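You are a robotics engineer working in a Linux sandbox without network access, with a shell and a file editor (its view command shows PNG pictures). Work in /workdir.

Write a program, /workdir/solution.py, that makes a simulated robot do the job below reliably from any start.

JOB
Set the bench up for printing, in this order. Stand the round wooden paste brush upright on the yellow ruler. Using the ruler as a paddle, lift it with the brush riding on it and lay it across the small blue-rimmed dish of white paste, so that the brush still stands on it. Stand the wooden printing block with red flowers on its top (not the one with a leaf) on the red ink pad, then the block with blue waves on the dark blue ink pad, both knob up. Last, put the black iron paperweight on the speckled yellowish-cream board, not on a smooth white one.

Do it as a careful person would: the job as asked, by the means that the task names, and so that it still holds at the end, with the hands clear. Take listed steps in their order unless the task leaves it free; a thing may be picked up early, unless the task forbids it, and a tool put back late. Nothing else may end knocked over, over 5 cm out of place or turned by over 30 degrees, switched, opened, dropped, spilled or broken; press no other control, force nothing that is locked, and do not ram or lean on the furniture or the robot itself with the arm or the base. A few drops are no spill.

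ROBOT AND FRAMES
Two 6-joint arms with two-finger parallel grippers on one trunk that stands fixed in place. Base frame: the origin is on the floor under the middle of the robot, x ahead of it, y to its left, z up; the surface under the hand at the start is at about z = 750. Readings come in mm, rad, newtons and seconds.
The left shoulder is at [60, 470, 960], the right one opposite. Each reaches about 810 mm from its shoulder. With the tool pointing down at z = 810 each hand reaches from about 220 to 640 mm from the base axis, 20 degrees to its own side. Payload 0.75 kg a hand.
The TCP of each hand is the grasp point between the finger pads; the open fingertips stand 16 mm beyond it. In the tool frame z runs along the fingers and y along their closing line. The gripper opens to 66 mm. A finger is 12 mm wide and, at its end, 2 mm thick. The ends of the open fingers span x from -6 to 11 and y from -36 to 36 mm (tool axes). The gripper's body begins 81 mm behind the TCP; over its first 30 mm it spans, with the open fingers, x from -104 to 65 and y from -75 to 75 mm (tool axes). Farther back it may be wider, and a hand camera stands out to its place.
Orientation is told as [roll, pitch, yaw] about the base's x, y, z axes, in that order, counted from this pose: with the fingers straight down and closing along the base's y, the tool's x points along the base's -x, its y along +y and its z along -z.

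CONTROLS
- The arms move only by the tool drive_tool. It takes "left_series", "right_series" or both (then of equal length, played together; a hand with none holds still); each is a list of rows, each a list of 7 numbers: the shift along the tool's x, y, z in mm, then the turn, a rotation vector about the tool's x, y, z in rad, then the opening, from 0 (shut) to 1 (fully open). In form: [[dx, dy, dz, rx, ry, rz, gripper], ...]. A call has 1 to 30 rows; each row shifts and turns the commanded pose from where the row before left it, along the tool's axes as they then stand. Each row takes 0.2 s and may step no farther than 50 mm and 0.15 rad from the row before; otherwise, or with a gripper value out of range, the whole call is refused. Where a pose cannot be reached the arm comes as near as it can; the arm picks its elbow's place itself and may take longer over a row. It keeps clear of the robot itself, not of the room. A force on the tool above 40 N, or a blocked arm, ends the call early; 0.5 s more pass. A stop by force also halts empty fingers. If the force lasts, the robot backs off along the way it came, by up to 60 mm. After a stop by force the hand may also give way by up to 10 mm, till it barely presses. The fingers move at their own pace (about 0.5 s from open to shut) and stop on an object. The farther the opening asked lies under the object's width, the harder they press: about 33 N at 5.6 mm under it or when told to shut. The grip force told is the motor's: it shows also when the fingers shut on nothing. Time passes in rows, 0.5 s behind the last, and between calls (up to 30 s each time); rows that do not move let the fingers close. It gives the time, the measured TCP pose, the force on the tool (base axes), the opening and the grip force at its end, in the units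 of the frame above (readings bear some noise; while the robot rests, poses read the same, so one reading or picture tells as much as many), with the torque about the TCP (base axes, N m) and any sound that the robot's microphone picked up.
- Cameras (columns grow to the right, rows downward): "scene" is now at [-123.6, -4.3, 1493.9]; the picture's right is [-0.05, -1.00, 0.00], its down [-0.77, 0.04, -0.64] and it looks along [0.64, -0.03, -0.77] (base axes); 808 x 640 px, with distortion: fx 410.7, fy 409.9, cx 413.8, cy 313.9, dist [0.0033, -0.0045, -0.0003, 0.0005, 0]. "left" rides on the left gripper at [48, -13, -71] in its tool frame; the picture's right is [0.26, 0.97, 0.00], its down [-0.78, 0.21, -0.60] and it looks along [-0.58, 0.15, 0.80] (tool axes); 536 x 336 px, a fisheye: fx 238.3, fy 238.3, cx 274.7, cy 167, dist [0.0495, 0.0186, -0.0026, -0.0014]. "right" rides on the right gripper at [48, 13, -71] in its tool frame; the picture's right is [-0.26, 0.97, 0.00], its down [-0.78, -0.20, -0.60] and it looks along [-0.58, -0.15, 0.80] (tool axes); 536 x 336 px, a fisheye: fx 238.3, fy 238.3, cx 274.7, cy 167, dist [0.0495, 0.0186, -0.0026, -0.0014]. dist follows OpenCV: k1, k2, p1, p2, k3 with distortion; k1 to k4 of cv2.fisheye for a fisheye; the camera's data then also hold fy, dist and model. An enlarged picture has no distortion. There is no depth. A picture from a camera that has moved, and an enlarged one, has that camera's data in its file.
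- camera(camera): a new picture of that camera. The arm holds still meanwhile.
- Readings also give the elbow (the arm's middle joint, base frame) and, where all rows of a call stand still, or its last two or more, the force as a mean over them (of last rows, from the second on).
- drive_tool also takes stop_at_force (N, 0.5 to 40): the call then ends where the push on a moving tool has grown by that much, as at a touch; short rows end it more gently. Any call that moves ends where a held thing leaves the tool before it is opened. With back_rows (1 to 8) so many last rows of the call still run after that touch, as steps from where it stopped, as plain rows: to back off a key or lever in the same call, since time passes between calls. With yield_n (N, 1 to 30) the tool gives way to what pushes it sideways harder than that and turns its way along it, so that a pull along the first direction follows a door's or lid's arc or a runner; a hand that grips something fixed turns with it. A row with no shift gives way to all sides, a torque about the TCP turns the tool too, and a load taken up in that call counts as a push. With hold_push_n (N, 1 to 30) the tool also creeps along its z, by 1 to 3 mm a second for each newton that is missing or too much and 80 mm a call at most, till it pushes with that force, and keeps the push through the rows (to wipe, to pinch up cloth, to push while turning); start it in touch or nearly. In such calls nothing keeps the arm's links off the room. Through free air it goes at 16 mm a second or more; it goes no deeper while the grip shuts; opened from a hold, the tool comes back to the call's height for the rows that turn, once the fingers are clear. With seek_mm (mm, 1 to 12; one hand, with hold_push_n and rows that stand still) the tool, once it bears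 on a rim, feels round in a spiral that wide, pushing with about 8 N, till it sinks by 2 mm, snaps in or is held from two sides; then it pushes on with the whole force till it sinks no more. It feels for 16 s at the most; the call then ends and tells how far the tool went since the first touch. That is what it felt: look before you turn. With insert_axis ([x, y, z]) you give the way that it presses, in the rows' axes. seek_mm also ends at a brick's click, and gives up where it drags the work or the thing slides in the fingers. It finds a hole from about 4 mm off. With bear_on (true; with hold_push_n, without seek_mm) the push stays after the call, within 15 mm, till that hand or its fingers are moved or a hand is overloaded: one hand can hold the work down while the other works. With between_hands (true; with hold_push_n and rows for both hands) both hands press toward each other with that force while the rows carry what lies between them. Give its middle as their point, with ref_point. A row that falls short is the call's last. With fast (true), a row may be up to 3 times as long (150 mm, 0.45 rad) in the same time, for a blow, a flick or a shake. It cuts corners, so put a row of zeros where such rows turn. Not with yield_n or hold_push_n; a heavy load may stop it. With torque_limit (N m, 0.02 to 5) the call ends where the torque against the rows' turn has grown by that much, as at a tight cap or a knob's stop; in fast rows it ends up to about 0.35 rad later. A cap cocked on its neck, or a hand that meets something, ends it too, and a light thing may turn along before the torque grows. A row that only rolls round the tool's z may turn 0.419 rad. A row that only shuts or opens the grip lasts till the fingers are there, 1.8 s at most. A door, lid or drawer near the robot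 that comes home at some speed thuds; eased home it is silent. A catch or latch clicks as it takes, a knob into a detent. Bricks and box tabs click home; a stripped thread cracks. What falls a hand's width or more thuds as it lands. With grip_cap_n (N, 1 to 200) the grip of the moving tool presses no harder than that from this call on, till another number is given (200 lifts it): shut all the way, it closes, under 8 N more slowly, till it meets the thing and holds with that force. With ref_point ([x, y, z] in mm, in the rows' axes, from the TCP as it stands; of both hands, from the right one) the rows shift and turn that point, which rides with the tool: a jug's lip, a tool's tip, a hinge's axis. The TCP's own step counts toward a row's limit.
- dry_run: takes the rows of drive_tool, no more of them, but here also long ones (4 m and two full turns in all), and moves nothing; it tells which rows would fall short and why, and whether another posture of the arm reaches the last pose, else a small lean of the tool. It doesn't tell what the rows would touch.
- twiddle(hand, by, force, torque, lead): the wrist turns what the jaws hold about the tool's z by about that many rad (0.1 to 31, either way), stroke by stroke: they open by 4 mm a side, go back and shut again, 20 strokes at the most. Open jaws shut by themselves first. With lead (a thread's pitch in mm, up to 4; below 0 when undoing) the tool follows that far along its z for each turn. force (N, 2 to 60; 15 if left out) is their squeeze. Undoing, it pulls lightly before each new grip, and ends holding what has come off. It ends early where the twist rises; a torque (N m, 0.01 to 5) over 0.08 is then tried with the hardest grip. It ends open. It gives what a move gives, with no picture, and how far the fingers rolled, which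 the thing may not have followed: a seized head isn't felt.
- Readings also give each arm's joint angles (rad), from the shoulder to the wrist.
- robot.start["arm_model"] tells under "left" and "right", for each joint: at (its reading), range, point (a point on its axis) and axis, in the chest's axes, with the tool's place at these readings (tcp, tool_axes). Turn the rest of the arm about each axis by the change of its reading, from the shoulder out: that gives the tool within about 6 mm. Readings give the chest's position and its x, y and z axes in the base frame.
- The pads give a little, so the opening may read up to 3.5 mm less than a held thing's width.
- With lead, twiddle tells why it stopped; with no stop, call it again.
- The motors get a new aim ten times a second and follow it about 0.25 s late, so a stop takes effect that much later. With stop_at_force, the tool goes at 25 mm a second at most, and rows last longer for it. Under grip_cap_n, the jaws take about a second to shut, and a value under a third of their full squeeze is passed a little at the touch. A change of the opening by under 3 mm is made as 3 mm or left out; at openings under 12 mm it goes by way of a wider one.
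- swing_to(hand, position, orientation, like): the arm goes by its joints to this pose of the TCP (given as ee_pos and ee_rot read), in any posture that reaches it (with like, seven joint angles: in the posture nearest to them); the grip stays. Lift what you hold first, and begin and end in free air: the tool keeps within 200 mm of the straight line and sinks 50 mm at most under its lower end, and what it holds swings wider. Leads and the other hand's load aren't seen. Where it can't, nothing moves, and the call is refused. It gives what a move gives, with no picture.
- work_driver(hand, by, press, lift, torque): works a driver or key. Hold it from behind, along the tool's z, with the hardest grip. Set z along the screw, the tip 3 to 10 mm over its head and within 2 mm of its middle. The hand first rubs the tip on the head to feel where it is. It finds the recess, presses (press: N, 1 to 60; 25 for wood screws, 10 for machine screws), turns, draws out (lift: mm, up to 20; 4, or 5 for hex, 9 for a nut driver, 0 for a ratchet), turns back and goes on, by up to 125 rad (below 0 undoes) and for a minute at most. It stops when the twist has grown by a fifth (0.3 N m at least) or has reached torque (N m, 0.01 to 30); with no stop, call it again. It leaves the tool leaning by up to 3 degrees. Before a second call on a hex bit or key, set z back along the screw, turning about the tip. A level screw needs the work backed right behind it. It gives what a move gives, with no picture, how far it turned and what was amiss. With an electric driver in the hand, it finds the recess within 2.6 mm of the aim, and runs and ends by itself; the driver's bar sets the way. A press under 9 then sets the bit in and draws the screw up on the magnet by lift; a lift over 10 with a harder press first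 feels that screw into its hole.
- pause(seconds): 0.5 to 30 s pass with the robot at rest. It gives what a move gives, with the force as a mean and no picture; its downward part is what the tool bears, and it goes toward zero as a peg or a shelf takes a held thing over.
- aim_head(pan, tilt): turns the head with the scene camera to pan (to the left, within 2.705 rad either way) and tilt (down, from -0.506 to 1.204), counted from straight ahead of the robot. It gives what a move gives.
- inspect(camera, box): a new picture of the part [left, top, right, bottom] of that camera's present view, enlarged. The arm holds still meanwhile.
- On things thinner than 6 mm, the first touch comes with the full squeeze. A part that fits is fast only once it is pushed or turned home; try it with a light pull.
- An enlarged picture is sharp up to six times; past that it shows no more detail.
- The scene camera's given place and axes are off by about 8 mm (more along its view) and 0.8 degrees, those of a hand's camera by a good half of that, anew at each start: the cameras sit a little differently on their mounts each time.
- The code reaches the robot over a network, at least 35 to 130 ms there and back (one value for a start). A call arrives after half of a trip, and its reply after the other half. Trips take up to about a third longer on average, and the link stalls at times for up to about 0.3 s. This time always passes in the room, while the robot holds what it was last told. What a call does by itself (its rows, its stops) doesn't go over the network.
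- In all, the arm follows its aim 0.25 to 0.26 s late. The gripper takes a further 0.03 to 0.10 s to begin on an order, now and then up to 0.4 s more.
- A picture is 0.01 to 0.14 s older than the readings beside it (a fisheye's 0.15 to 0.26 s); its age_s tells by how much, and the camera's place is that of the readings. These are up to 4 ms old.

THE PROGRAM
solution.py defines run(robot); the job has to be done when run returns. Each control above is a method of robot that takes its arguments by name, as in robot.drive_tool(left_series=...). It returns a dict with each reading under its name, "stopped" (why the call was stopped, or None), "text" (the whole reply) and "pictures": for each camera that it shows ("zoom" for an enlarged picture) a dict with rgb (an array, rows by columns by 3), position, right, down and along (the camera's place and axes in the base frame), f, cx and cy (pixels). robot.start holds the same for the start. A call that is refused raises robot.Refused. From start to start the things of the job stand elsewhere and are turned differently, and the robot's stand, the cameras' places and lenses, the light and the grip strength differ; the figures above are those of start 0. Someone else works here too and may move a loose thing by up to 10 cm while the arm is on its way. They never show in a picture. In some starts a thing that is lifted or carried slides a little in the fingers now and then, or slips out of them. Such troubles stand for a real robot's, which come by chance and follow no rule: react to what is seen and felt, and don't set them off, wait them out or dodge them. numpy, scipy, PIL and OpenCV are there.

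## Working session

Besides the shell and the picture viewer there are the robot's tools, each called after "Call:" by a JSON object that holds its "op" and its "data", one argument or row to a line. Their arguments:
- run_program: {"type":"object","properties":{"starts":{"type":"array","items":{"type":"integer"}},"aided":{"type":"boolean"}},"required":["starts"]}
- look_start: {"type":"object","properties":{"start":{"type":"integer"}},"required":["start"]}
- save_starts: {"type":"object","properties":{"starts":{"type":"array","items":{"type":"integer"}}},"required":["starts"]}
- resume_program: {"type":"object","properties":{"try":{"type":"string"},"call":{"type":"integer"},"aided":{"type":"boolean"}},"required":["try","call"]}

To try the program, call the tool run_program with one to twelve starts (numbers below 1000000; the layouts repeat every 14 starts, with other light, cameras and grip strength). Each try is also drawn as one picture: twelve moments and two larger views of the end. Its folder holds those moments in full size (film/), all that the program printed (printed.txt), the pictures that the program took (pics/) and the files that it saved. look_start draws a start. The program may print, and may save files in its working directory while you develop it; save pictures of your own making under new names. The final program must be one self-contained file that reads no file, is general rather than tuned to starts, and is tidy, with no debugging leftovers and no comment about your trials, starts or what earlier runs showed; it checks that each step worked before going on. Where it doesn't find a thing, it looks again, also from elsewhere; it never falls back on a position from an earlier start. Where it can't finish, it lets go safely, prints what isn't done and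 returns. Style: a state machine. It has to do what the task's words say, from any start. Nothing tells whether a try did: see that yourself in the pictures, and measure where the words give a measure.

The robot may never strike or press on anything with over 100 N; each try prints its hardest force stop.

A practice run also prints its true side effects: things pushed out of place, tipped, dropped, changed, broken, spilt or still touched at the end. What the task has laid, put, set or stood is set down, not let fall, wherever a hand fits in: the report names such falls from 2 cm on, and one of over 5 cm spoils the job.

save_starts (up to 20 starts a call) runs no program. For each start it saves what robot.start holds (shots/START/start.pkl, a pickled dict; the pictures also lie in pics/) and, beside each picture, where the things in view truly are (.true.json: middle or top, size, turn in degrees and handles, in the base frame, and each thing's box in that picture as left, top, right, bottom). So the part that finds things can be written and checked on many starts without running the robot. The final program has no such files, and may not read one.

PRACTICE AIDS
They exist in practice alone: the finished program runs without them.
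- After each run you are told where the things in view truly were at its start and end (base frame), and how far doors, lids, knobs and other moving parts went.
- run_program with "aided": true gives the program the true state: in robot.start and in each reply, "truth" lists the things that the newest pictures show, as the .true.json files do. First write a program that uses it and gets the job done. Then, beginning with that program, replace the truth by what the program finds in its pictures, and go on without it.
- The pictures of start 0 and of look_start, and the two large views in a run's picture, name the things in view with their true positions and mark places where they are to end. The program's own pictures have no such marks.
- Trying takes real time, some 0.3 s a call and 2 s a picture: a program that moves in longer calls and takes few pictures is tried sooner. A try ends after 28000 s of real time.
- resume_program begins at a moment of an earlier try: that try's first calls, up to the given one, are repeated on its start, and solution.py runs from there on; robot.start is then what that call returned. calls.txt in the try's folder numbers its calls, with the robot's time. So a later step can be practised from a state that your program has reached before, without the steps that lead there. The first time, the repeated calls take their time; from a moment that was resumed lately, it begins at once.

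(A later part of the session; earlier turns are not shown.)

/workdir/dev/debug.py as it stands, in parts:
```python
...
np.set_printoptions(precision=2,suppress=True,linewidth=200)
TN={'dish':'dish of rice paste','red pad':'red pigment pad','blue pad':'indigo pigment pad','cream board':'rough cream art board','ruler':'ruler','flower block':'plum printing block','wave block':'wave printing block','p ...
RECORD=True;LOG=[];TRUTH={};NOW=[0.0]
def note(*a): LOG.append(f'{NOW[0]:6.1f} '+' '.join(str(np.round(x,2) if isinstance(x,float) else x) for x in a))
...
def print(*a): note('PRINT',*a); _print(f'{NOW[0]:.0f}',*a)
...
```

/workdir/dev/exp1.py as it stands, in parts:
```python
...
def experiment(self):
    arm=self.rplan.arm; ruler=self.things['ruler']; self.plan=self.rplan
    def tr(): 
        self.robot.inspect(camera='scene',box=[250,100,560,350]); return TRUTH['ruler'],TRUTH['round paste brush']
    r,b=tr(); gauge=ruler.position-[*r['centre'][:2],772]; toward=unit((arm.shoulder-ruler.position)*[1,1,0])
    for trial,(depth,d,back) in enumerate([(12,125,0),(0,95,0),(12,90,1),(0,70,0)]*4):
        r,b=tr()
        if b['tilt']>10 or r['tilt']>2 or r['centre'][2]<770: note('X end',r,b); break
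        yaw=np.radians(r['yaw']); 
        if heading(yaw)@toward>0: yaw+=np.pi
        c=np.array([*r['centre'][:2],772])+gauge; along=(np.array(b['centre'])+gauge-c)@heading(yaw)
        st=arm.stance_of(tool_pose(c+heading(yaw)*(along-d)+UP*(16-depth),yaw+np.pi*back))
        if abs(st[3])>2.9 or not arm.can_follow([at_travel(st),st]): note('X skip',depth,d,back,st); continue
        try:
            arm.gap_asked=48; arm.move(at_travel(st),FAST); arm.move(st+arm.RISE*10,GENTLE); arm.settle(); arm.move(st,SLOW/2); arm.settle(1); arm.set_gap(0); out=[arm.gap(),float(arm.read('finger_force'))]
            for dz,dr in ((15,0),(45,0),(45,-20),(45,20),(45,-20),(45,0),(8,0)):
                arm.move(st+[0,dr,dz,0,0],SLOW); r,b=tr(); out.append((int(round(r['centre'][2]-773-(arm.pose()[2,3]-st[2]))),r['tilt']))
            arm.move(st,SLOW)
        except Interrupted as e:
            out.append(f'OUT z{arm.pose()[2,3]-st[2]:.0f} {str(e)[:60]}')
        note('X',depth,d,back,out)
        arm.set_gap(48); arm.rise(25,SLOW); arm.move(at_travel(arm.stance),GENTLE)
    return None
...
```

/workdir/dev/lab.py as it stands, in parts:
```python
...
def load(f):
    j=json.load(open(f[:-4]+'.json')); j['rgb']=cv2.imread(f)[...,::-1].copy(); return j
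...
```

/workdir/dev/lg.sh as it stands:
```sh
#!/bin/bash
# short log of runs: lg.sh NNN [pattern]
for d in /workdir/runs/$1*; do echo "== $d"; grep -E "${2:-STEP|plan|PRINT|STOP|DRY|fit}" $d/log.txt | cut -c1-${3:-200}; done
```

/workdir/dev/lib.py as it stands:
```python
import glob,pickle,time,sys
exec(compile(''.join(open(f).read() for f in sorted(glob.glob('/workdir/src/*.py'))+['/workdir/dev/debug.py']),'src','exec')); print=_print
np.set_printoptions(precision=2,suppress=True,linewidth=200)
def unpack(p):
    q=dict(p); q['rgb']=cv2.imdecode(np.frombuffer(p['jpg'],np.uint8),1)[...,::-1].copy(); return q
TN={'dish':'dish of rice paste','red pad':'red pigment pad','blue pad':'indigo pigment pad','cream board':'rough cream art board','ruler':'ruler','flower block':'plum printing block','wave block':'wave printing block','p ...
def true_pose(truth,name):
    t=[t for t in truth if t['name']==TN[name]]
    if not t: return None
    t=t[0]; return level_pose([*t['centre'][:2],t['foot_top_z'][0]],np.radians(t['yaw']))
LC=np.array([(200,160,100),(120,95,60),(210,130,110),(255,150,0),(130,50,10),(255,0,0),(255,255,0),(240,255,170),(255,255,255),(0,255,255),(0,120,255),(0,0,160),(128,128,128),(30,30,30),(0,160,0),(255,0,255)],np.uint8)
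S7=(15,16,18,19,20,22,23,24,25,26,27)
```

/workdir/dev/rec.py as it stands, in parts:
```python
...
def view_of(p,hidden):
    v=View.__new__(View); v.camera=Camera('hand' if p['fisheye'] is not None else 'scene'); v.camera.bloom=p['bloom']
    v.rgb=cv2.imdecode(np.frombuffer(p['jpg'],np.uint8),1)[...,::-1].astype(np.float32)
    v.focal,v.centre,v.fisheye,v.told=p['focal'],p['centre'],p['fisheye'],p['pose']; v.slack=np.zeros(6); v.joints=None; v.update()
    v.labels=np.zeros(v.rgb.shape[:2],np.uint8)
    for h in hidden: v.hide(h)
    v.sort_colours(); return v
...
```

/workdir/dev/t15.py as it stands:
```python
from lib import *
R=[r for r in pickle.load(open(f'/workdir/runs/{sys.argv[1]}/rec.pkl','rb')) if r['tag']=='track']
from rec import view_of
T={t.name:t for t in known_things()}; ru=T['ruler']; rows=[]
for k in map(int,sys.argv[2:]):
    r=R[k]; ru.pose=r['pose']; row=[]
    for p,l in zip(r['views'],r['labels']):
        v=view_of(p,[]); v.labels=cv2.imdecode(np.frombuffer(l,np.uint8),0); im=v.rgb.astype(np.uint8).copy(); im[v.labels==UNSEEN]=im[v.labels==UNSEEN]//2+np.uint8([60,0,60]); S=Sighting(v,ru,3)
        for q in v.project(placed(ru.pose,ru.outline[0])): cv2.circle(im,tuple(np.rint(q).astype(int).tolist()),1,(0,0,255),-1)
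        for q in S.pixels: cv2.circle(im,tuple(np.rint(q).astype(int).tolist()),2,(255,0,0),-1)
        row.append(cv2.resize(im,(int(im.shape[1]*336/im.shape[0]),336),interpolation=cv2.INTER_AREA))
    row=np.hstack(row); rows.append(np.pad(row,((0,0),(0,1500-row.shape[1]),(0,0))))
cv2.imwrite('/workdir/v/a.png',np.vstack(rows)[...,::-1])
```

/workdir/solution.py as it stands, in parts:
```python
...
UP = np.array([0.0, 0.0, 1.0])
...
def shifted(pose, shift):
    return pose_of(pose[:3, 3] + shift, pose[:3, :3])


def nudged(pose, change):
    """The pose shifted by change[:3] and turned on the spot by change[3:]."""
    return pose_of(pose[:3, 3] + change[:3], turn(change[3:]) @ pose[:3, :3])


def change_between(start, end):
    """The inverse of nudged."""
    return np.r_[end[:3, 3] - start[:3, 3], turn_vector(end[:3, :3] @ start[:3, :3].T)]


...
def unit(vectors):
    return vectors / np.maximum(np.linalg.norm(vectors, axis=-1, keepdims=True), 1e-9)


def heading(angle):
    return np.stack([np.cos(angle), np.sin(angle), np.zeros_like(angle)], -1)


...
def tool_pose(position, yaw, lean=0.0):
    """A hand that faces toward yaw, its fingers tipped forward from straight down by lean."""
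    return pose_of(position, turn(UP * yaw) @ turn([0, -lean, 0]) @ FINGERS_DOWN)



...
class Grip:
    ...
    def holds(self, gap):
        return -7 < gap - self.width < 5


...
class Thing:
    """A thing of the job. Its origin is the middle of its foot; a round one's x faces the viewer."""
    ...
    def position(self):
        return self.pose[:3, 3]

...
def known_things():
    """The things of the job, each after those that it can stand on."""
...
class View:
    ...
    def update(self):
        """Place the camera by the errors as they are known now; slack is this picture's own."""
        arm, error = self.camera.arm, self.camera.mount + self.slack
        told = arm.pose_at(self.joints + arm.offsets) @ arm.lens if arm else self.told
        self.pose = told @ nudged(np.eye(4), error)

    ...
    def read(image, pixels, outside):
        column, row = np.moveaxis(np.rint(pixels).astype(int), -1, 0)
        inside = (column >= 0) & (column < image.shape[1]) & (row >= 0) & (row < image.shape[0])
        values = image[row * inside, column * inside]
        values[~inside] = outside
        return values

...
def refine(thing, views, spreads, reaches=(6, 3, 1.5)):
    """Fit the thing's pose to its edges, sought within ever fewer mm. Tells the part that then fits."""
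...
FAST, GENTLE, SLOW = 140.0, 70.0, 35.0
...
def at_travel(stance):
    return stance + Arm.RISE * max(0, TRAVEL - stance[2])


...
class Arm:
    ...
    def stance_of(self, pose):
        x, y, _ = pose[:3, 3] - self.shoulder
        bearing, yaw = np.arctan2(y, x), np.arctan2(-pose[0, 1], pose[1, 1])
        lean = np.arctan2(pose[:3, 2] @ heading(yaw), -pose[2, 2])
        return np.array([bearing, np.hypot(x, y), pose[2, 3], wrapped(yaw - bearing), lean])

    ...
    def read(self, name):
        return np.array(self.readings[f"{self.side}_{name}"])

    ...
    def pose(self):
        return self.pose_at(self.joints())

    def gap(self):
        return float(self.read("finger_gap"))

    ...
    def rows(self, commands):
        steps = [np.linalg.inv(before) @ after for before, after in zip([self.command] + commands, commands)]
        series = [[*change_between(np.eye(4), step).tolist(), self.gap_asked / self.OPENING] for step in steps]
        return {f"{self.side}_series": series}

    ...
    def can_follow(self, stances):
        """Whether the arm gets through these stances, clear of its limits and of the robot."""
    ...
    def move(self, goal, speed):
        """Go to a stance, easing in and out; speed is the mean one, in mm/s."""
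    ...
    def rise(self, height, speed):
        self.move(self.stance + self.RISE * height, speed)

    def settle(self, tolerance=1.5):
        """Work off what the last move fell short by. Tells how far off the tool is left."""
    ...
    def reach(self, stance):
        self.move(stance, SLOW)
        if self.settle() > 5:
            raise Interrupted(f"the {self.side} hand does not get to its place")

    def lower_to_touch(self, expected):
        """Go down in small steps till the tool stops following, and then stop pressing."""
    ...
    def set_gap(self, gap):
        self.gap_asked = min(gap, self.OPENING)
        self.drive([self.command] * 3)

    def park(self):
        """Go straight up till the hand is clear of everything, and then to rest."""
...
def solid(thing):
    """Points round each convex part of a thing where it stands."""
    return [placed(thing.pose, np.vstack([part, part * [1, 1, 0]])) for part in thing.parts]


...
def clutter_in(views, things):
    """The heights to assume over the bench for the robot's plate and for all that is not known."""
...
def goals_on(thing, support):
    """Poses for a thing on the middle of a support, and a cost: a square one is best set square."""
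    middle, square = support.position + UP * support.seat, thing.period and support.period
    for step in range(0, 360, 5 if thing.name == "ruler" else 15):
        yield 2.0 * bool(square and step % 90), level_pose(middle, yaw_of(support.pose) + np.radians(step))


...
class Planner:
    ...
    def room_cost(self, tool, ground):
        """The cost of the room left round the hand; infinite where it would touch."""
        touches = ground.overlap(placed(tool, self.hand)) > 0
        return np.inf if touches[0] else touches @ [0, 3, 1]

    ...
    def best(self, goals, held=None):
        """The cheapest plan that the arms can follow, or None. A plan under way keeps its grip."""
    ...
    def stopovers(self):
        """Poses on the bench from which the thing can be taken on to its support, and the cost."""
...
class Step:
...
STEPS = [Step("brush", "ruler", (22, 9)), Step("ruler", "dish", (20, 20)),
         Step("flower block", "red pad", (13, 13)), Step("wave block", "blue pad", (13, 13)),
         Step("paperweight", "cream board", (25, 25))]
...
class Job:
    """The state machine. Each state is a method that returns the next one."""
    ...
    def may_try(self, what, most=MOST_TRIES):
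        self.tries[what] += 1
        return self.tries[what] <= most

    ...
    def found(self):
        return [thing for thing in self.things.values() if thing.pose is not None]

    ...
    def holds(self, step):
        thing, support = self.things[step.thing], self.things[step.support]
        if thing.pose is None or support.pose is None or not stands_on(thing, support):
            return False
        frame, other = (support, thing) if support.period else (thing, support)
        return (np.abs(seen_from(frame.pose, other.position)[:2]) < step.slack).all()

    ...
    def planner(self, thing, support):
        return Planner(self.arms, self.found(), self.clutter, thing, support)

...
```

```bash
cd /workdir; python3 dev/t15.py 014_start101 0 4 5 10
```

```text
(no output)
```

View /workdir/v/a.png

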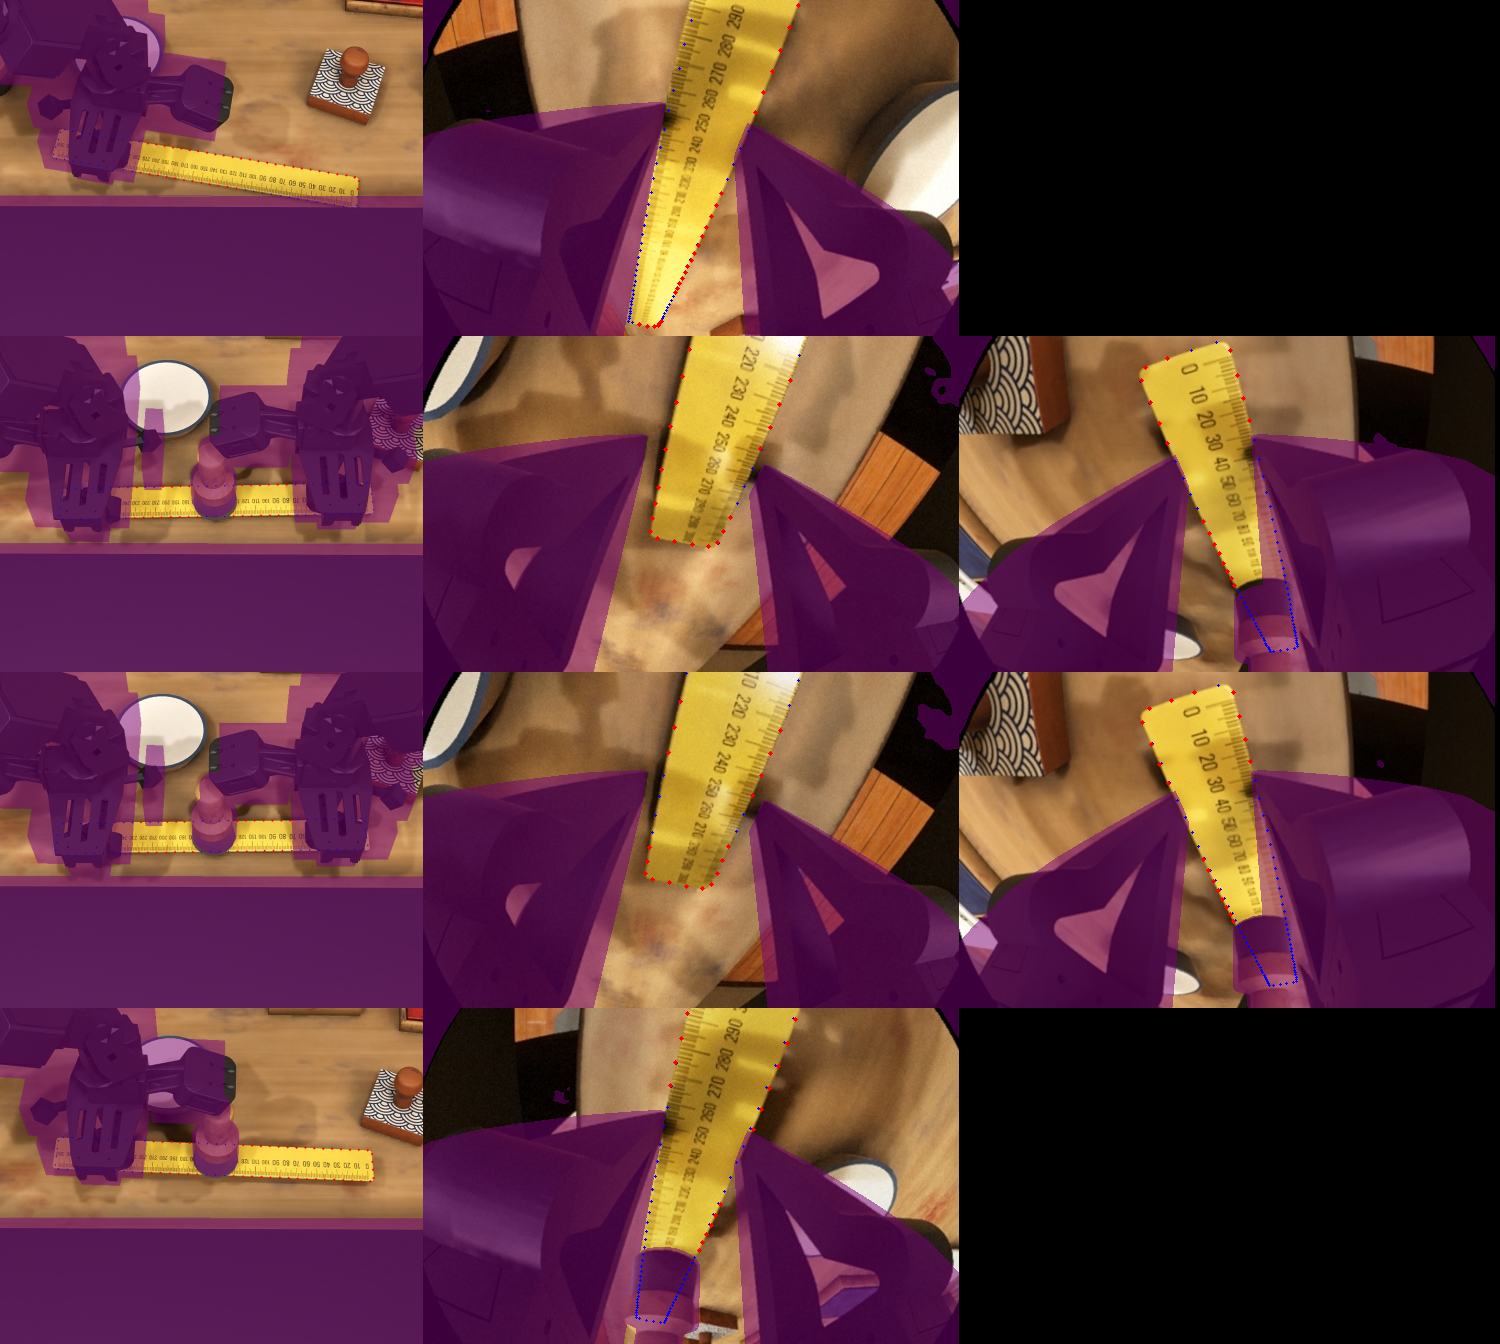

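```bash
cd /workdir; grep -h -E "finger_force" runs/014_start101/log.txt runs/014_start105/log.txt | head; cat > dev/exp2.py <<'E'

RECORD=False
_choose=Job.choose
def choose(self):
    if self.holds(STEPS[0]): return self.experiment
    return _choose(self)
Job.choose=choose
def experiment(self):
    ruler=self.ruler
    def tr():
        self.robot.inspect(camera='scene',box=[250,100,560,450]); return TRUTH['ruler'],TRUTH['round paste brush']
    r,b=tr(); gauge=ruler.position-[*r['centre'][:2],750]
    self.clutter=clutter_in(self.tiles,self.found()); P=self.planner(ruler,self.dish)
    for arm in self.arms:
      for d,press,lift in [(110,0,0),(110,3,0),(110,0,1),(75,0,0),(110,0,0),(110,3,0),(110,0,1),(75,0,0)]:
        r,b=tr()
        if b['tilt']>10 or r['tilt']>2: note('X end',r,b); return None
        yaw=np.radians(r['yaw'])
        if heading(yaw)[1]*arm.shoulder[1]>0: yaw+=np.pi
        c=np.array([*r['centre'][:2],750])+gauge; along=(np.array(b['centre'])+gauge-c)@heading(yaw)
        tool=tool_pose(c+heading(yaw)*(along-d)+UP*16,yaw); st=arm.stance_of(tool)
        if P.room_cost(tool,P.ground)==np.inf or not arm.can_follow([at_travel(st),st]): note('X skip',d,st); continue
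        out=[]
        try:
            arm.gap_asked=48; arm.move(at_travel(st),FAST); arm.move(st+arm.RISE*40,GENTLE); arm.reach(st+arm.RISE*8); arm.lower_to_touch(st[2]); z0=arm.pose()[2,3]; s0=arm.stance.copy()
            if press: arm.rise(-press,SLOW)
            if lift: arm.rise(1,SLOW); arm.settle(.5)
            z1=arm.pose()[2,3]; arm.set_gap(0); out=[round(z1-z0,1),round(arm.pose()[2,3]-z0,1),arm.gap(),float(arm.read('finger_force')),change_between(tool,arm.pose())[3:].round(3)*1000]
            p0=arm.pose()
            for dz in (5,14,14,20):
                arm.move(s0+arm.RISE*dz,SLOW); arm.settle(); r,b=tr(); out.append((int(round(r['centre'][2]-751-(arm.pose()[2,3]-z0))),r['tilt'],round(float(np.degrees(arm.stance_of(arm.pose())[4]-arm.stance_of(p0)[4])),1)))
            arm.move(s0+arm.RISE*3,SLOW); arm.lower_to_touch(st[2])
        except Interrupted as e:
            out.append(f'OUT z{arm.pose()[2,3]-st[2]:.0f} {str(e)[:60]}')
        note('X',arm.side,d,press,lift,*out)
        arm.set_gap(48); arm.rise(25,SLOW); arm.move(at_travel(arm.stance),GENTLE)
      arm.park()
    return None
Job.experiment=experiment
E
cat src/*.py dev/debug.py dev/exp2.py > solution.py
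```

```text
left_finger_force: 0.0
left_finger_force: 17.4
left_finger_force: 18.7
left_finger_force: 20.3
```

Call:
{"op": "run_program", "data": {
  "starts": [101,105],
  "aided": true
}}

```text
start 101: the program ran to its end; ended at 740 s after 633 calls; force stops 0; side effects: none; picture: runs/015_start101/film.png
truly, at the start (base frame, mm): round paste brush middle [363.0, 190.0, 797.0], turned 7.0 degrees; ruler middle [258.0, -38.0, 751.0], turned 80.0 degrees; dish of rice paste middle [388.0, 55.0, 761.0], turned -162.0 degrees; plum printing block middle [346.0, -323.0, 786.0], turned 46.0 degrees; red pigment pad middle [511.0, -266.0, 759.0], turned -6.0 degrees; wave printing block middle [351.0, -192.0, 786.0], turned 68.0 degrees; indigo pigment pad middle [540.0, -110.0, 759.0], turned -90.0 degrees; iron paperweight middle [411.0, 302.0, 770.0], turned 155.0 degrees; rough cream art board middle [555.0, 310.0, 751.0], turned -88.0 degrees; sponge middle [550.0, 165.0, 766.0]; kitchen scale tare button middle [624.0, -125.0, 769.0], slid to -0.0 (shut 0.0, open 2.0); pink cards in an open sleeve middle [320.0, -550.0, 751.0], turned -90.0 degrees; blue wave gift box lid middle [540.0, -540.0, 779.0], turned -88.0 degrees; kitchen scale middle [710.0, -70.0, 759.0], turned -90.0 degrees; blue wave gift box middle [540.0, -540.0, 770.0], turned -88.0 degrees
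truly, at the end (base frame, mm): round paste brush middle [291.0, -148.0, 800.0], turned -1.0 degrees; ruler middle [288.0, -143.0, 751.0], turned 81.0 degrees; dish of rice paste middle [388.0, 55.0, 761.0], turned -162.0 degrees; plum printing block middle [346.0, -323.0, 786.0], turned 46.0 degrees; red pigment pad middle [511.0, -266.0, 759.0], turned -6.0 degrees; wave printing block middle [351.0, -192.0, 786.0], turned 68.0 degrees; indigo pigment pad middle [540.0, -110.0, 759.0], turned -90.0 degrees; iron paperweight middle [411.0, 302.0, 770.0], turned 155.0 degrees; rough cream art board middle [555.0, 310.0, 751.0], turned -88.0 degrees; pink cards in an open sleeve middle [320.0, -550.0, 751.0], turned -90.0 degrees; blue wave gift box lid middle [540.0, -540.0, 779.0], turned -88.0 degrees; blue wave gift box middle [540.0, -540.0, 770.0], turned -88.0 degrees; blank art board middle [560.0, 610.0, 751.0], turned -87.0 degrees; blank art board middle [560.0, 460.0, 751.0], turned -92.0 degrees; wave paper offcut middle [540.0, 725.0, 750.0], turned -6.0 degrees; cream pulp coaster middle [540.0, 820.0, 751.0], turned -85.0 degrees
truly, parts that move: kitchen scale tare button slides from 0 (shut) to 2 (open) mm: -0 at the start, -0 to -0 on the way, -0 at the end; middle bench drawer slides from 0 (shut) to 360 (open) mm: 0 at the start, 0 to 0 on the way, 0 at the end; right bench drawer slides from 0 (shut) to 360 (open) mm: 0 at the start, 0 to 0 on the way, 0 at the end; sealer arm turns from -28 (shut) to 0 (open) degrees: -28 at the start, -28 to -28 on the way, -28 at the end; sealer timer dial turns from -60 (shut) to 60 (open) degrees: -60 at the start, -60 to -60 on the way, -60 at the end
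169 In state approach: the ruler is not where it was

start 105: the program ran to its end; ended at 895 s after 762 calls; force stops 0; side effects: none; picture: runs/015_start105/film.png
truly, at the start (base frame, mm): round paste brush middle [371.0, 170.0, 797.0], turned 108.0 degrees; ruler middle [292.0, -13.0, 751.0], turned 91.0 degrees; dish of rice paste middle [409.0, -29.0, 761.0], turned -75.0 degrees; plum printing block middle [273.0, -386.0, 786.0], turned 51.0 degrees; red pigment pad middle [517.0, -318.0, 759.0], turned 12.0 degrees; wave printing block middle [402.0, -161.0, 786.0], turned -98.0 degrees; indigo pigment pad middle [540.0, -160.0, 759.0], turned -90.0 degrees; iron paperweight middle [391.0, 278.0, 770.0], turned 41.0 degrees; rough cream art board middle [525.0, 240.0, 751.0], turned -80.0 degrees; kitchen scale tare button middle [624.0, -175.0, 769.0], slid to -0.0 (shut 0.0, open 2.0); sponge middle [550.0, 115.0, 766.0]; kitchen scale middle [710.0, -120.0, 759.0], turned -90.0 degrees
truly, at the end (base frame, mm): round paste brush middle [291.0, -13.0, 800.0], turned 108.0 degrees; ruler middle [292.0, -10.0, 751.0], turned 90.0 degrees; dish of rice paste middle [409.0, -29.0, 761.0], turned -75.0 degrees; plum printing block middle [273.0, -386.0, 786.0], turned 51.0 degrees; red pigment pad middle [517.0, -318.0, 759.0], turned 12.0 degrees; wave printing block middle [402.0, -161.0, 786.0], turned -98.0 degrees; indigo pigment pad middle [540.0, -160.0, 759.0], turned -90.0 degrees; iron paperweight middle [391.0, 278.0, 770.0], turned 41.0 degrees; rough cream art board middle [525.0, 240.0, 751.0], turned -80.0 degrees; pink cards in an open sleeve middle [320.0, -600.0, 751.0], turned -90.0 degrees; blue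 wave gift box lid middle [540.0, -590.0, 779.0], turned -88.0 degrees; blue wave gift box middle [540.0, -590.0, 770.0], turned -88.0 degrees; blank art board middle [560.0, 560.0, 751.0], turned -87.0 degrees; wave paper offcut middle [540.0, 675.0, 750.0], turned -6.0 degrees; blank art board middle [560.0, 410.0, 751.0], turned -92.0 degrees; cream pulp coaster middle [540.0, 770.0, 751.0], turned -85.0 degrees
truly, parts that move: kitchen scale tare button slides from 0 (shut) to 2 (open) mm: -0 at the start, -0 to -0 on the way, -0 at the end; middle bench drawer slides from 0 (shut) to 360 (open) mm: 0 at the start, 0 to 0 on the way, 0 at the end; right bench drawer slides from 0 (shut) to 360 (open) mm: 0 at the start, 0 to 0 on the way, 0 at the end; sealer arm turns from -28 (shut) to 0 (open) degrees: -28 at the start, -28 to -28 on the way, -28 at the end; sealer timer dial turns from -60 (shut) to 60 (open) degrees: -60 at the start, -60 to -60 on the way, -60 at the end
```

```bash
cd /workdir; dev/lg.sh 015 " X " 190 | sed 's/np.float64//g'
```

```text
== /workdir/runs/015_start101
 286.7 X left 110 0 0 0.0 -0.0 33.0 22.8 [-4. -3. -4.] (-1, 1, -0.3) (-6, 3, -0.1) (-6, 3, -0.1) (-7, 4, -0.4)
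 322.4 X left 110 3 0 0.1 -0.2 33.0 23.2 [4. 0. 0.] (0, 1, -0.1) (-2, 1, 0.0) (-1, 1, 0.1) (-2, 1, -0.1)
 365.7 X left 110 0 1 0.7 0.5 33.0 23.0 [ 4.  2. 14.] (-2, 1, 0.4) (-5, 3, 0.4) (-6, 3, 0.3) (-8, 4, 0.1)
 404.4 X left 75 0 0 0.0 0.2 33.0 22.7 [-10.  -3.   3.] (0, 0, -0.2) (-1, 0, -0.2) (1, 0, -0.0) (-1, 1, -0.2)
 440.1 X left 110 0 0 0.0 0.2 33.0 22.7 [ 4. -2. -3.] (-2, 1, 0.2) (-2, 2, 0.1) (-6, 3, 0.0) (-6, 4, 0.3)
 480.9 X left 110 3 0 0.1 -0.2 33.0 23.1 [-17.  -9.  -1.] (-1, 1, -1.1) (-1, 1, -0.6) (-1, 1, -0.7) (-2, 2, -1.2)
 511.3 X left 110 0 1 0.4 0.4 33.0 23.1 [-2. -4. -3.] (-1, 1, 0.1) (-5, 3, -0.2) (-15, 0, 0.0) OUT z19 stopped in row 1 (left hand): the held thing left the tool; 
 516.4 X skip 75 [ -1.18 589.44 766.    -0.52   0.  ]
 556.4 X right 110 0 0 0.0 0.3 33.0 22.7 [-3.  2.  5.] (-2, 1, 0.1) (-6, 3, -0.1) (-6, 3, 0.1) (-8, 4, -0.0)
 591.9 X right 110 3 0 -0.1 -0.2 33.0 22.9 [ 5. -6.  4.] (-2, 1, -0.3) (-6, 3, -0.5) (-6, 3, -0.4) (-8, 4, -0.3)
 627.8 X right 110 0 1 1.0 1.0 33.0 22.9 [ 0.  4. -0.] (-2, 1, -0.3) (-6, 3, -0.3) (-6, 3, -0.3) (-8, 4, -0.4)
 633.1 X skip 75 [  0.87 325.05 766.     0.56   0.  ]
 661.8 X right 110 0 0 0.0 0.2 33.0 22.7 [ 7. -9. -5.] (-2, 1, 0.0) (-5, 3, -0.1) (-6, 3, 0.1) (-7, 4, 0.1)
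 697.8 X right 110 3 0 -0.3 -0.4 33.0 22.8 [-0. -2.  4.] (-1, 1, -0.2) (-5, 3, -0.0) (-5, 3, -0.0) (-7, 4, -0.1)
 728.6 X right 110 0 1 0.9 1.5 33.0 23.5 [-3. -1. -1.] (-3, 1, -0.2) (-6, 2, -0.1) (-6, 2, -0.1) (-10, 4, 0.1)
 733.9 X skip 75 [  0.86 325.89 766.     0.55   0.  ]
== /workdir/runs/015_start105
 355.4 X left 110 0 0 0.0 0.1 32.9 26.2 [-3. -0. -3.] (1, 0, -0.2) (1, 0, -0.2) (1, 0, -0.1) (1, 0, 0.0)
 387.5 X left 110 3 0 0.2 0.1 33.1 26.1 [ 2. -2. 15.] (-1, 1, -0.5) (-1, 1, -0.5) (-1, 1, -0.4) (-2, 1, -0.5)
 427.6 X left 110 0 1 1.0 1.1 32.9 26.2 [-8. -1.  1.] (-1, 0, -0.2) (-1, 0, -0.2) (-1, 0, -0.1) (-1, 0, -0.1)
 463.7 X left 75 0 0 0.0 0.3 32.9 26.1 [-6. -4.  4.] (0, 0, -0.2) (0, 0, -0.0) (0, 0, -0.2) (-5, 4, -0.1)
 498.9 X left 110 0 0 0.0 0.1 32.9 26.3 [-4.  1.  1.] (1, 0, 0.4) (1, 0, 0.1) (1, 0, -0.0) (0, 0, 0.2)
 534.9 X left 110 3 0 -0.1 -0.2 32.9 25.8 [-5. -2.  1.] (1, 0, 0.1) (1, 0, 0.1) (0, 0, -0.3) (0, 0, -0.1)
 572.8 X left 110 0 1 1.6 11.5 0.0 18.3 [-10. -10.   1.] (-5, 0, -1.1) (-14, 0, -0.8) (-14, 0, -0.8) (-20, 0, -0.6)
 604.1 X left 75 0 0 0.0 0.1 32.9 26.7 [-1.  7.  5.] (1, 0, -0.1) (1, 0, -0.0) (1, 0, 0.0) (1, 0, 0.1)
 648.9 X right 110 0 0 0.0 0.1 32.9 26.4 [ 3.  2. -4.] (1, 0, -0.2) (0, 0, -0.3) (1, 0, -0.3) (0, 0, 0.1)
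 684.1 X right 110 3 0 -0.1 -0.0 33.1 26.3 [3. 0. 1.] (1, 0, -0.5) (2, 0, -0.1) (1, 0, -0.4) (0, 0, -0.5)
 715.0 X right 110 0 1 0.7 1.2 32.9 26.3 [3. 5. 1.] (0, 0, 0.1) (-1, 0, -0.0) (-1, 0, -0.0) (-1, 1, -0.1)
 750.9 X right 75 0 0 0.0 0.1 32.9 26.3 [-0.  3.  6.] (0, 0, -0.1) (1, 0, -0.0) (0, 0, -0.0) (1, 0, 0.1)
 783.0 X right 110 0 0 0.0 -0.1 32.9 25.9 [-1.  3.  4.] (1, 0, -0.1) (0, 0, -0.3) (0, 0, -0.3) (0, 0, -0.3)
 815.4 X right 110 3 0 -0.1 -0.1 32.9 26.1 [5. 1. 1.] (0, 0, -0.0) (1, 0, 0.3) (0, 0, 0.3) (0, 0, -0.1)
 852.1 X right 110 0 1 0.4 0.4 33.1 26.0 [-2.  2. 13.] (1, 0, 0.2) (-1, 1, -0.1) (-1, 1, -0.1) (0, 1, 0.3)
 883.3 X right 75 0 0 0.0 0.1 33.1 26.2 [ 1. -2. 11.] (1, 0, 0.1) (1, 0, 0.1) (0, 0, 0.1) (1, 0, 0.2)
```

```bash
cd /workdir
cat > dev/exp3.py <<'E'

RECORD=False
STEPS[:]=[Step("ruler","dish",(20,20)),Step("brush","ruler",(22,9))]
def choose(self):
    step = next((step for step in STEPS if not self.holds(step)), None)
    if step is None: return self.experiment
    if not self.may_try('x'): return None
    self.clutter = clutter_in(self.tiles, self.found())
    thing, support = self.things[step.thing], self.things[step.support]
    direct = self.planner(thing, support)
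    self.plan = direct.best(goals_on(thing, support)) or self.planner(thing, None).best(direct.stopovers())
    if step.thing=='ruler' and self.plan: self.rplan=self.plan
    return self.approach if self.plan else None
Job.choose=choose
def experiment(self):
    arm=self.rplan.arm; ruler=self.ruler; self.plan=self.rplan
    def tr():
        self.robot.inspect(camera='scene',box=[250,100,560,450]); return TRUTH['ruler'],TRUTH['round paste brush']
    r,b=tr(); gauge=ruler.position-[*r['centre'][:2],772]; toward=unit((arm.shoulder-ruler.position)*[1,1,0])
    for depth,d,cap in [(11,143,200),(11,143,18),(11,143,14),(11,143,11),(11,143,8),(7,143,200),(7,143,14),(7,143,11),(4,143,200),(4,143,14),(2,143,200),(16,143,14),(16,143,11),(16,143,8)]:
        r,b=tr()
        if b['tilt']>10 or r['tilt']>2 or r['centre'][2]<770: note('X end',r,b); break
        yaw=np.radians(r['yaw'])
        if heading(yaw)@toward>0: yaw+=np.pi
        c=np.array([*r['centre'][:2],772])+gauge
        st=arm.stance_of(tool_pose(c-heading(yaw)*d+UP*(16-depth),yaw)); out=[]
        try:
            arm.gap_asked=48; arm.move(at_travel(st),FAST); arm.move(st+arm.RISE*10,GENTLE); arm.settle(); arm.move(st,SLOW/2); arm.settle(1)
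            arm.gap_asked=0; self.readings.update(self.robot.drive_tool(**arm.rows([arm.command]*10),grip_cap_n=cap)); z0=arm.pose()[2,3]
            out=[round(z0-st[2],1),arm.gap(),float(arm.read('finger_force'))]
            for dz in (6,12,12,14):
                arm.move(st+[0,0,dz,0,0],SLOW); self.robot.pause(seconds=1); r,b=tr(); out.append((int(round(r['centre'][2]-773-(arm.pose()[2,3]-z0))),r['tilt']))
            arm.move(st,SLOW)
        except Interrupted as e:
            out.append(f'OUT z{arm.pose()[2,3]-st[2]:.0f} {str(e)[:60]}')
        note('X',depth,d,cap,*out)
        arm.set_gap(48); arm.rise(25,SLOW); arm.move(at_travel(arm.stance),GENTLE)
    return None
Job.experiment=experiment
E
cat src/*.py dev/debug.py dev/exp3.py > solution.py
cat > dev/t16.py <<'E'
from lib import *
from rec import view_of
T={t.name:t for t in known_things()}; ru,br=T['ruler'],T['brush']
def own(self,view): return self.pose@nudged(np.eye(4),self.change)
Thing.pose_in=own
def accept_change(t): t.pose=own(t,0); t.change[:]=0
res=defaultdict(list)
for f in sorted(glob.glob('/workdir/runs/01[34]_*/rec.pkl')):
    for r in pickle.load(open(f,'rb')):
        if r['tag']!='track': continue
        g=np.linalg.inv(r['pose'])@r['tool']; yaw=np.round(np.arctan2(-g[0,1],g[1,1])/np.pi)*np.pi; deep=g[2,3]<10
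        t=r['truth']['ruler']; b=r['truth'].get('round paste brush'); rider=b and np.linalg.norm(np.subtract(b['centre'],t['centre'])[:2])<25
        p0=r['tool']@np.linalg.inv(tool_pose([g[0,3],0,5 if deep else 16],yaw)); br.pose=shifted(p0,UP*3)
        V=[];W=[]
        for p,l in zip(r['views'],r['labels']):
            v=view_of(p,solid(br) if rider else []); w=view_of(p,[]); w.labels=cv2.imdecode(np.frombuffer(l,np.uint8),0); W.append(w); V.append(v if p['fisheye'] is not None else w)
        for name,views,sp in [('free',W,[4,4,8,.05,.05,.03]),('fixed',W,[4,0,8,0,.05,0]),('soft',W,[4,.3,8,0,.05,.003]),('free-nomask',V,[4,4,8,0,.05,.03]),('fixed-nomask',V,[4,0,8,0,.05,0]),('soft-nomask',V,[4,.3,8,0,.05,.003])]:
            ru.pose=p0; sh=refine(ru,views,sp,(10,5,2.5,1.5))
            res[name].append((ru.position[2]+1.25-t['centre'][2],abs(np.degrees(ru.pose[2,0]))-t['tilt'],sh,len(views)))
for k,v in res.items():
    v=np.array(v); print(k,len(v),'z',np.percentile(v[:,0],[0,5,50,95,100]),'sd',v[:,0].std().round(2),'pitch',np.percentile(v[:,1],[0,5,50,95,100]),'share',np.percentile(v[:,2],[0,10,50]))
E
cd dev; python3 t16.py
```

```text
free 118 z [-6.43 -4.13 -1.21  0.71  2.44] sd 1.5 pitch [-1.83 -1.02  0.78  2.14  3.17] share [0.   0.12 0.29]
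fixed 118 z [-5.42 -2.92 -0.61  2.05  3.88] sd 1.66 pitch [-2.82 -1.86  0.2   1.59  2.16] share [0.   0.19 0.38]
soft 118 z [-4.71 -2.63 -0.71  1.53  3.2 ] sd 1.42 pitch [-2.82 -1.87  0.18  1.38  2.28] share [0.   0.19 0.38]
free-nomask 118 z [-3.65 -2.87 -1.13  0.33  0.8 ] sd 0.95 pitch [-2.83 -1.83  0.12  1.28  2.25] share [0.   0.14 0.38]
fixed-nomask 118 z [-5.28 -2.89 -0.53  1.78  3.98] sd 1.58 pitch [-2.82 -1.86  0.2   1.57  2.15] share [0.   0.21 0.38]
soft-nomask 118 z [-4.64 -2.45 -0.72  1.2   3.35] sd 1.27 pitch [-2.82 -1.86  0.18  1.47  2.16] share [0.   0.2  0.39]
```

Call:
{"op": "run_program", "data": {
  "starts": [101],
  "aided": true
}}

```text
start 101: the program ran to its end; ended at 652 s after 511 calls; force stops 0; side effects: none; picture: runs/016_start101/film.png
truly, at the start (base frame, mm): round paste brush middle [363.0, 190.0, 797.0], turned 7.0 degrees; ruler middle [258.0, -38.0, 751.0], turned 80.0 degrees; dish of rice paste middle [388.0, 55.0, 761.0], turned -162.0 degrees; plum printing block middle [346.0, -323.0, 786.0], turned 46.0 degrees; red pigment pad middle [511.0, -266.0, 759.0], turned -6.0 degrees; wave printing block middle [351.0, -192.0, 786.0], turned 68.0 degrees; indigo pigment pad middle [540.0, -110.0, 759.0], turned -90.0 degrees; iron paperweight middle [411.0, 302.0, 770.0], turned 155.0 degrees; rough cream art board middle [555.0, 310.0, 751.0], turned -88.0 degrees; sponge middle [550.0, 165.0, 766.0]; kitchen scale tare button middle [624.0, -125.0, 769.0], slid to -0.0 (shut 0.0, open 2.0); pink cards in an open sleeve middle [320.0, -550.0, 751.0], turned -90.0 degrees; blue wave gift box lid middle [540.0, -540.0, 779.0], turned -88.0 degrees; kitchen scale middle [710.0, -70.0, 759.0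], turned -90.0 degrees; blue wave gift box middle [540.0, -540.0, 770.0], turned -88.0 degrees
truly, at the end (base frame, mm): round paste brush middle [398.0, 59.0, 822.0], turned -6.0 degrees; ruler middle [400.0, 60.0, 773.0], turned 154.0 degrees; dish of rice paste middle [388.0, 55.0, 761.0], turned -162.0 degrees; plum printing block middle [346.0, -323.0, 786.0], turned 46.0 degrees; red pigment pad middle [511.0, -266.0, 759.0], turned -6.0 degrees; wave printing block middle [351.0, -192.0, 786.0], turned 68.0 degrees; indigo pigment pad middle [540.0, -110.0, 759.0], turned -90.0 degrees; iron paperweight middle [411.0, 302.0, 770.0], turned 155.0 degrees; rough cream art board middle [555.0, 310.0, 751.0], turned -88.0 degrees; pink cards in an open sleeve middle [320.0, -550.0, 751.0], turned -90.0 degrees; sponge middle [550.0, 165.0, 766.0]; blue wave gift box lid middle [540.0, -540.0, 779.0], turned -88.0 degrees; blue wave gift box middle [540.0, -540.0, 770.0], turned -88.0 degrees
truly, parts that move: kitchen scale tare button slides from 0 (shut) to 2 (open) mm: -0 at the start, -0 to -0 on the way, -0 at the end; middle bench drawer slides from 0 (shut) to 360 (open) mm: 0 at the start, 0 to 0 on the way, 0 at the end; right bench drawer slides from 0 (shut) to 360 (open) mm: 0 at the start, 0 to 0 on the way, 0 at the end; sealer arm turns from -28 (shut) to 0 (open) degrees: -28 at the start, -28 to -28 on the way, -28 at the end; sealer timer dial turns from -60 (shut) to 60 (open) degrees: -60 at the start, -60 to -60 on the way, -60 at the end
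```

```bash
cd /workdir; dev/lg.sh 016 " X " 190 | sed 's/np.float64//g'
```

```text
== /workdir/runs/016_start101
 289.4 X 11 143 200 0.6 31.9 23.0 (-1, 1) (1, 1) (0, 1) (-1, 1)
 317.4 X 11 143 18 -0.7 31.6 16.8 (1, 0) (0, 0) (-1, 1) (-1, 1)
 342.8 X 11 143 14 -0.4 31.9 13.6 (0, 0) (-1, 1) (0, 1) (-1, 1)
 370.4 X 11 143 11 -1.2 31.6 9.1 (-2, 1) (-7, 3) (-8, 4) (-10, 4)
 401.6 X 11 143 8 -2.6 31.1 6.4 (-5, 2) (-10, 4) (-11, 5) (-11, 5)
 429.9 X 7 143 200 -0.6 33.0 22.6 (1, 0) (1, 0) (1, 0) (2, 0)
 454.6 X 7 143 14 -0.9 33.3 13.4 (-5, 2) (-10, 4) (-12, 5) (-12, 5)
 480.5 X 7 143 11 -1.3 33.3 11.2 (-5, 2) (-10, 4) (-11, 5) (-12, 5)
 509.6 X 4 143 200 0.1 33.0 23.0 (0, 1) (2, 0) (1, 0) (0, 0)
 534.3 X 4 143 14 -1.1 33.3 12.6 (-3, 2) (-8, 4) (-9, 4) (-11, 5)
 560.5 X 2 143 200 -0.4 33.0 22.8 (-2, 1) (-3, 2) (-4, 2) (-3, 2)
 589.6 X 16 143 14 -0.1 30.2 13.1 (0, 1) (-1, 1) (-1, 1) (-1, 1)
 616.0 X 16 143 11 -2.4 30.0 11.5 (-4, 2) (-9, 4) (-10, 4) (-11, 5)
 646.7 X 16 143 8 -1.3 30.2 7.1 (-3, 2) (-8, 4) (-10, 5) (-11, 5)
```

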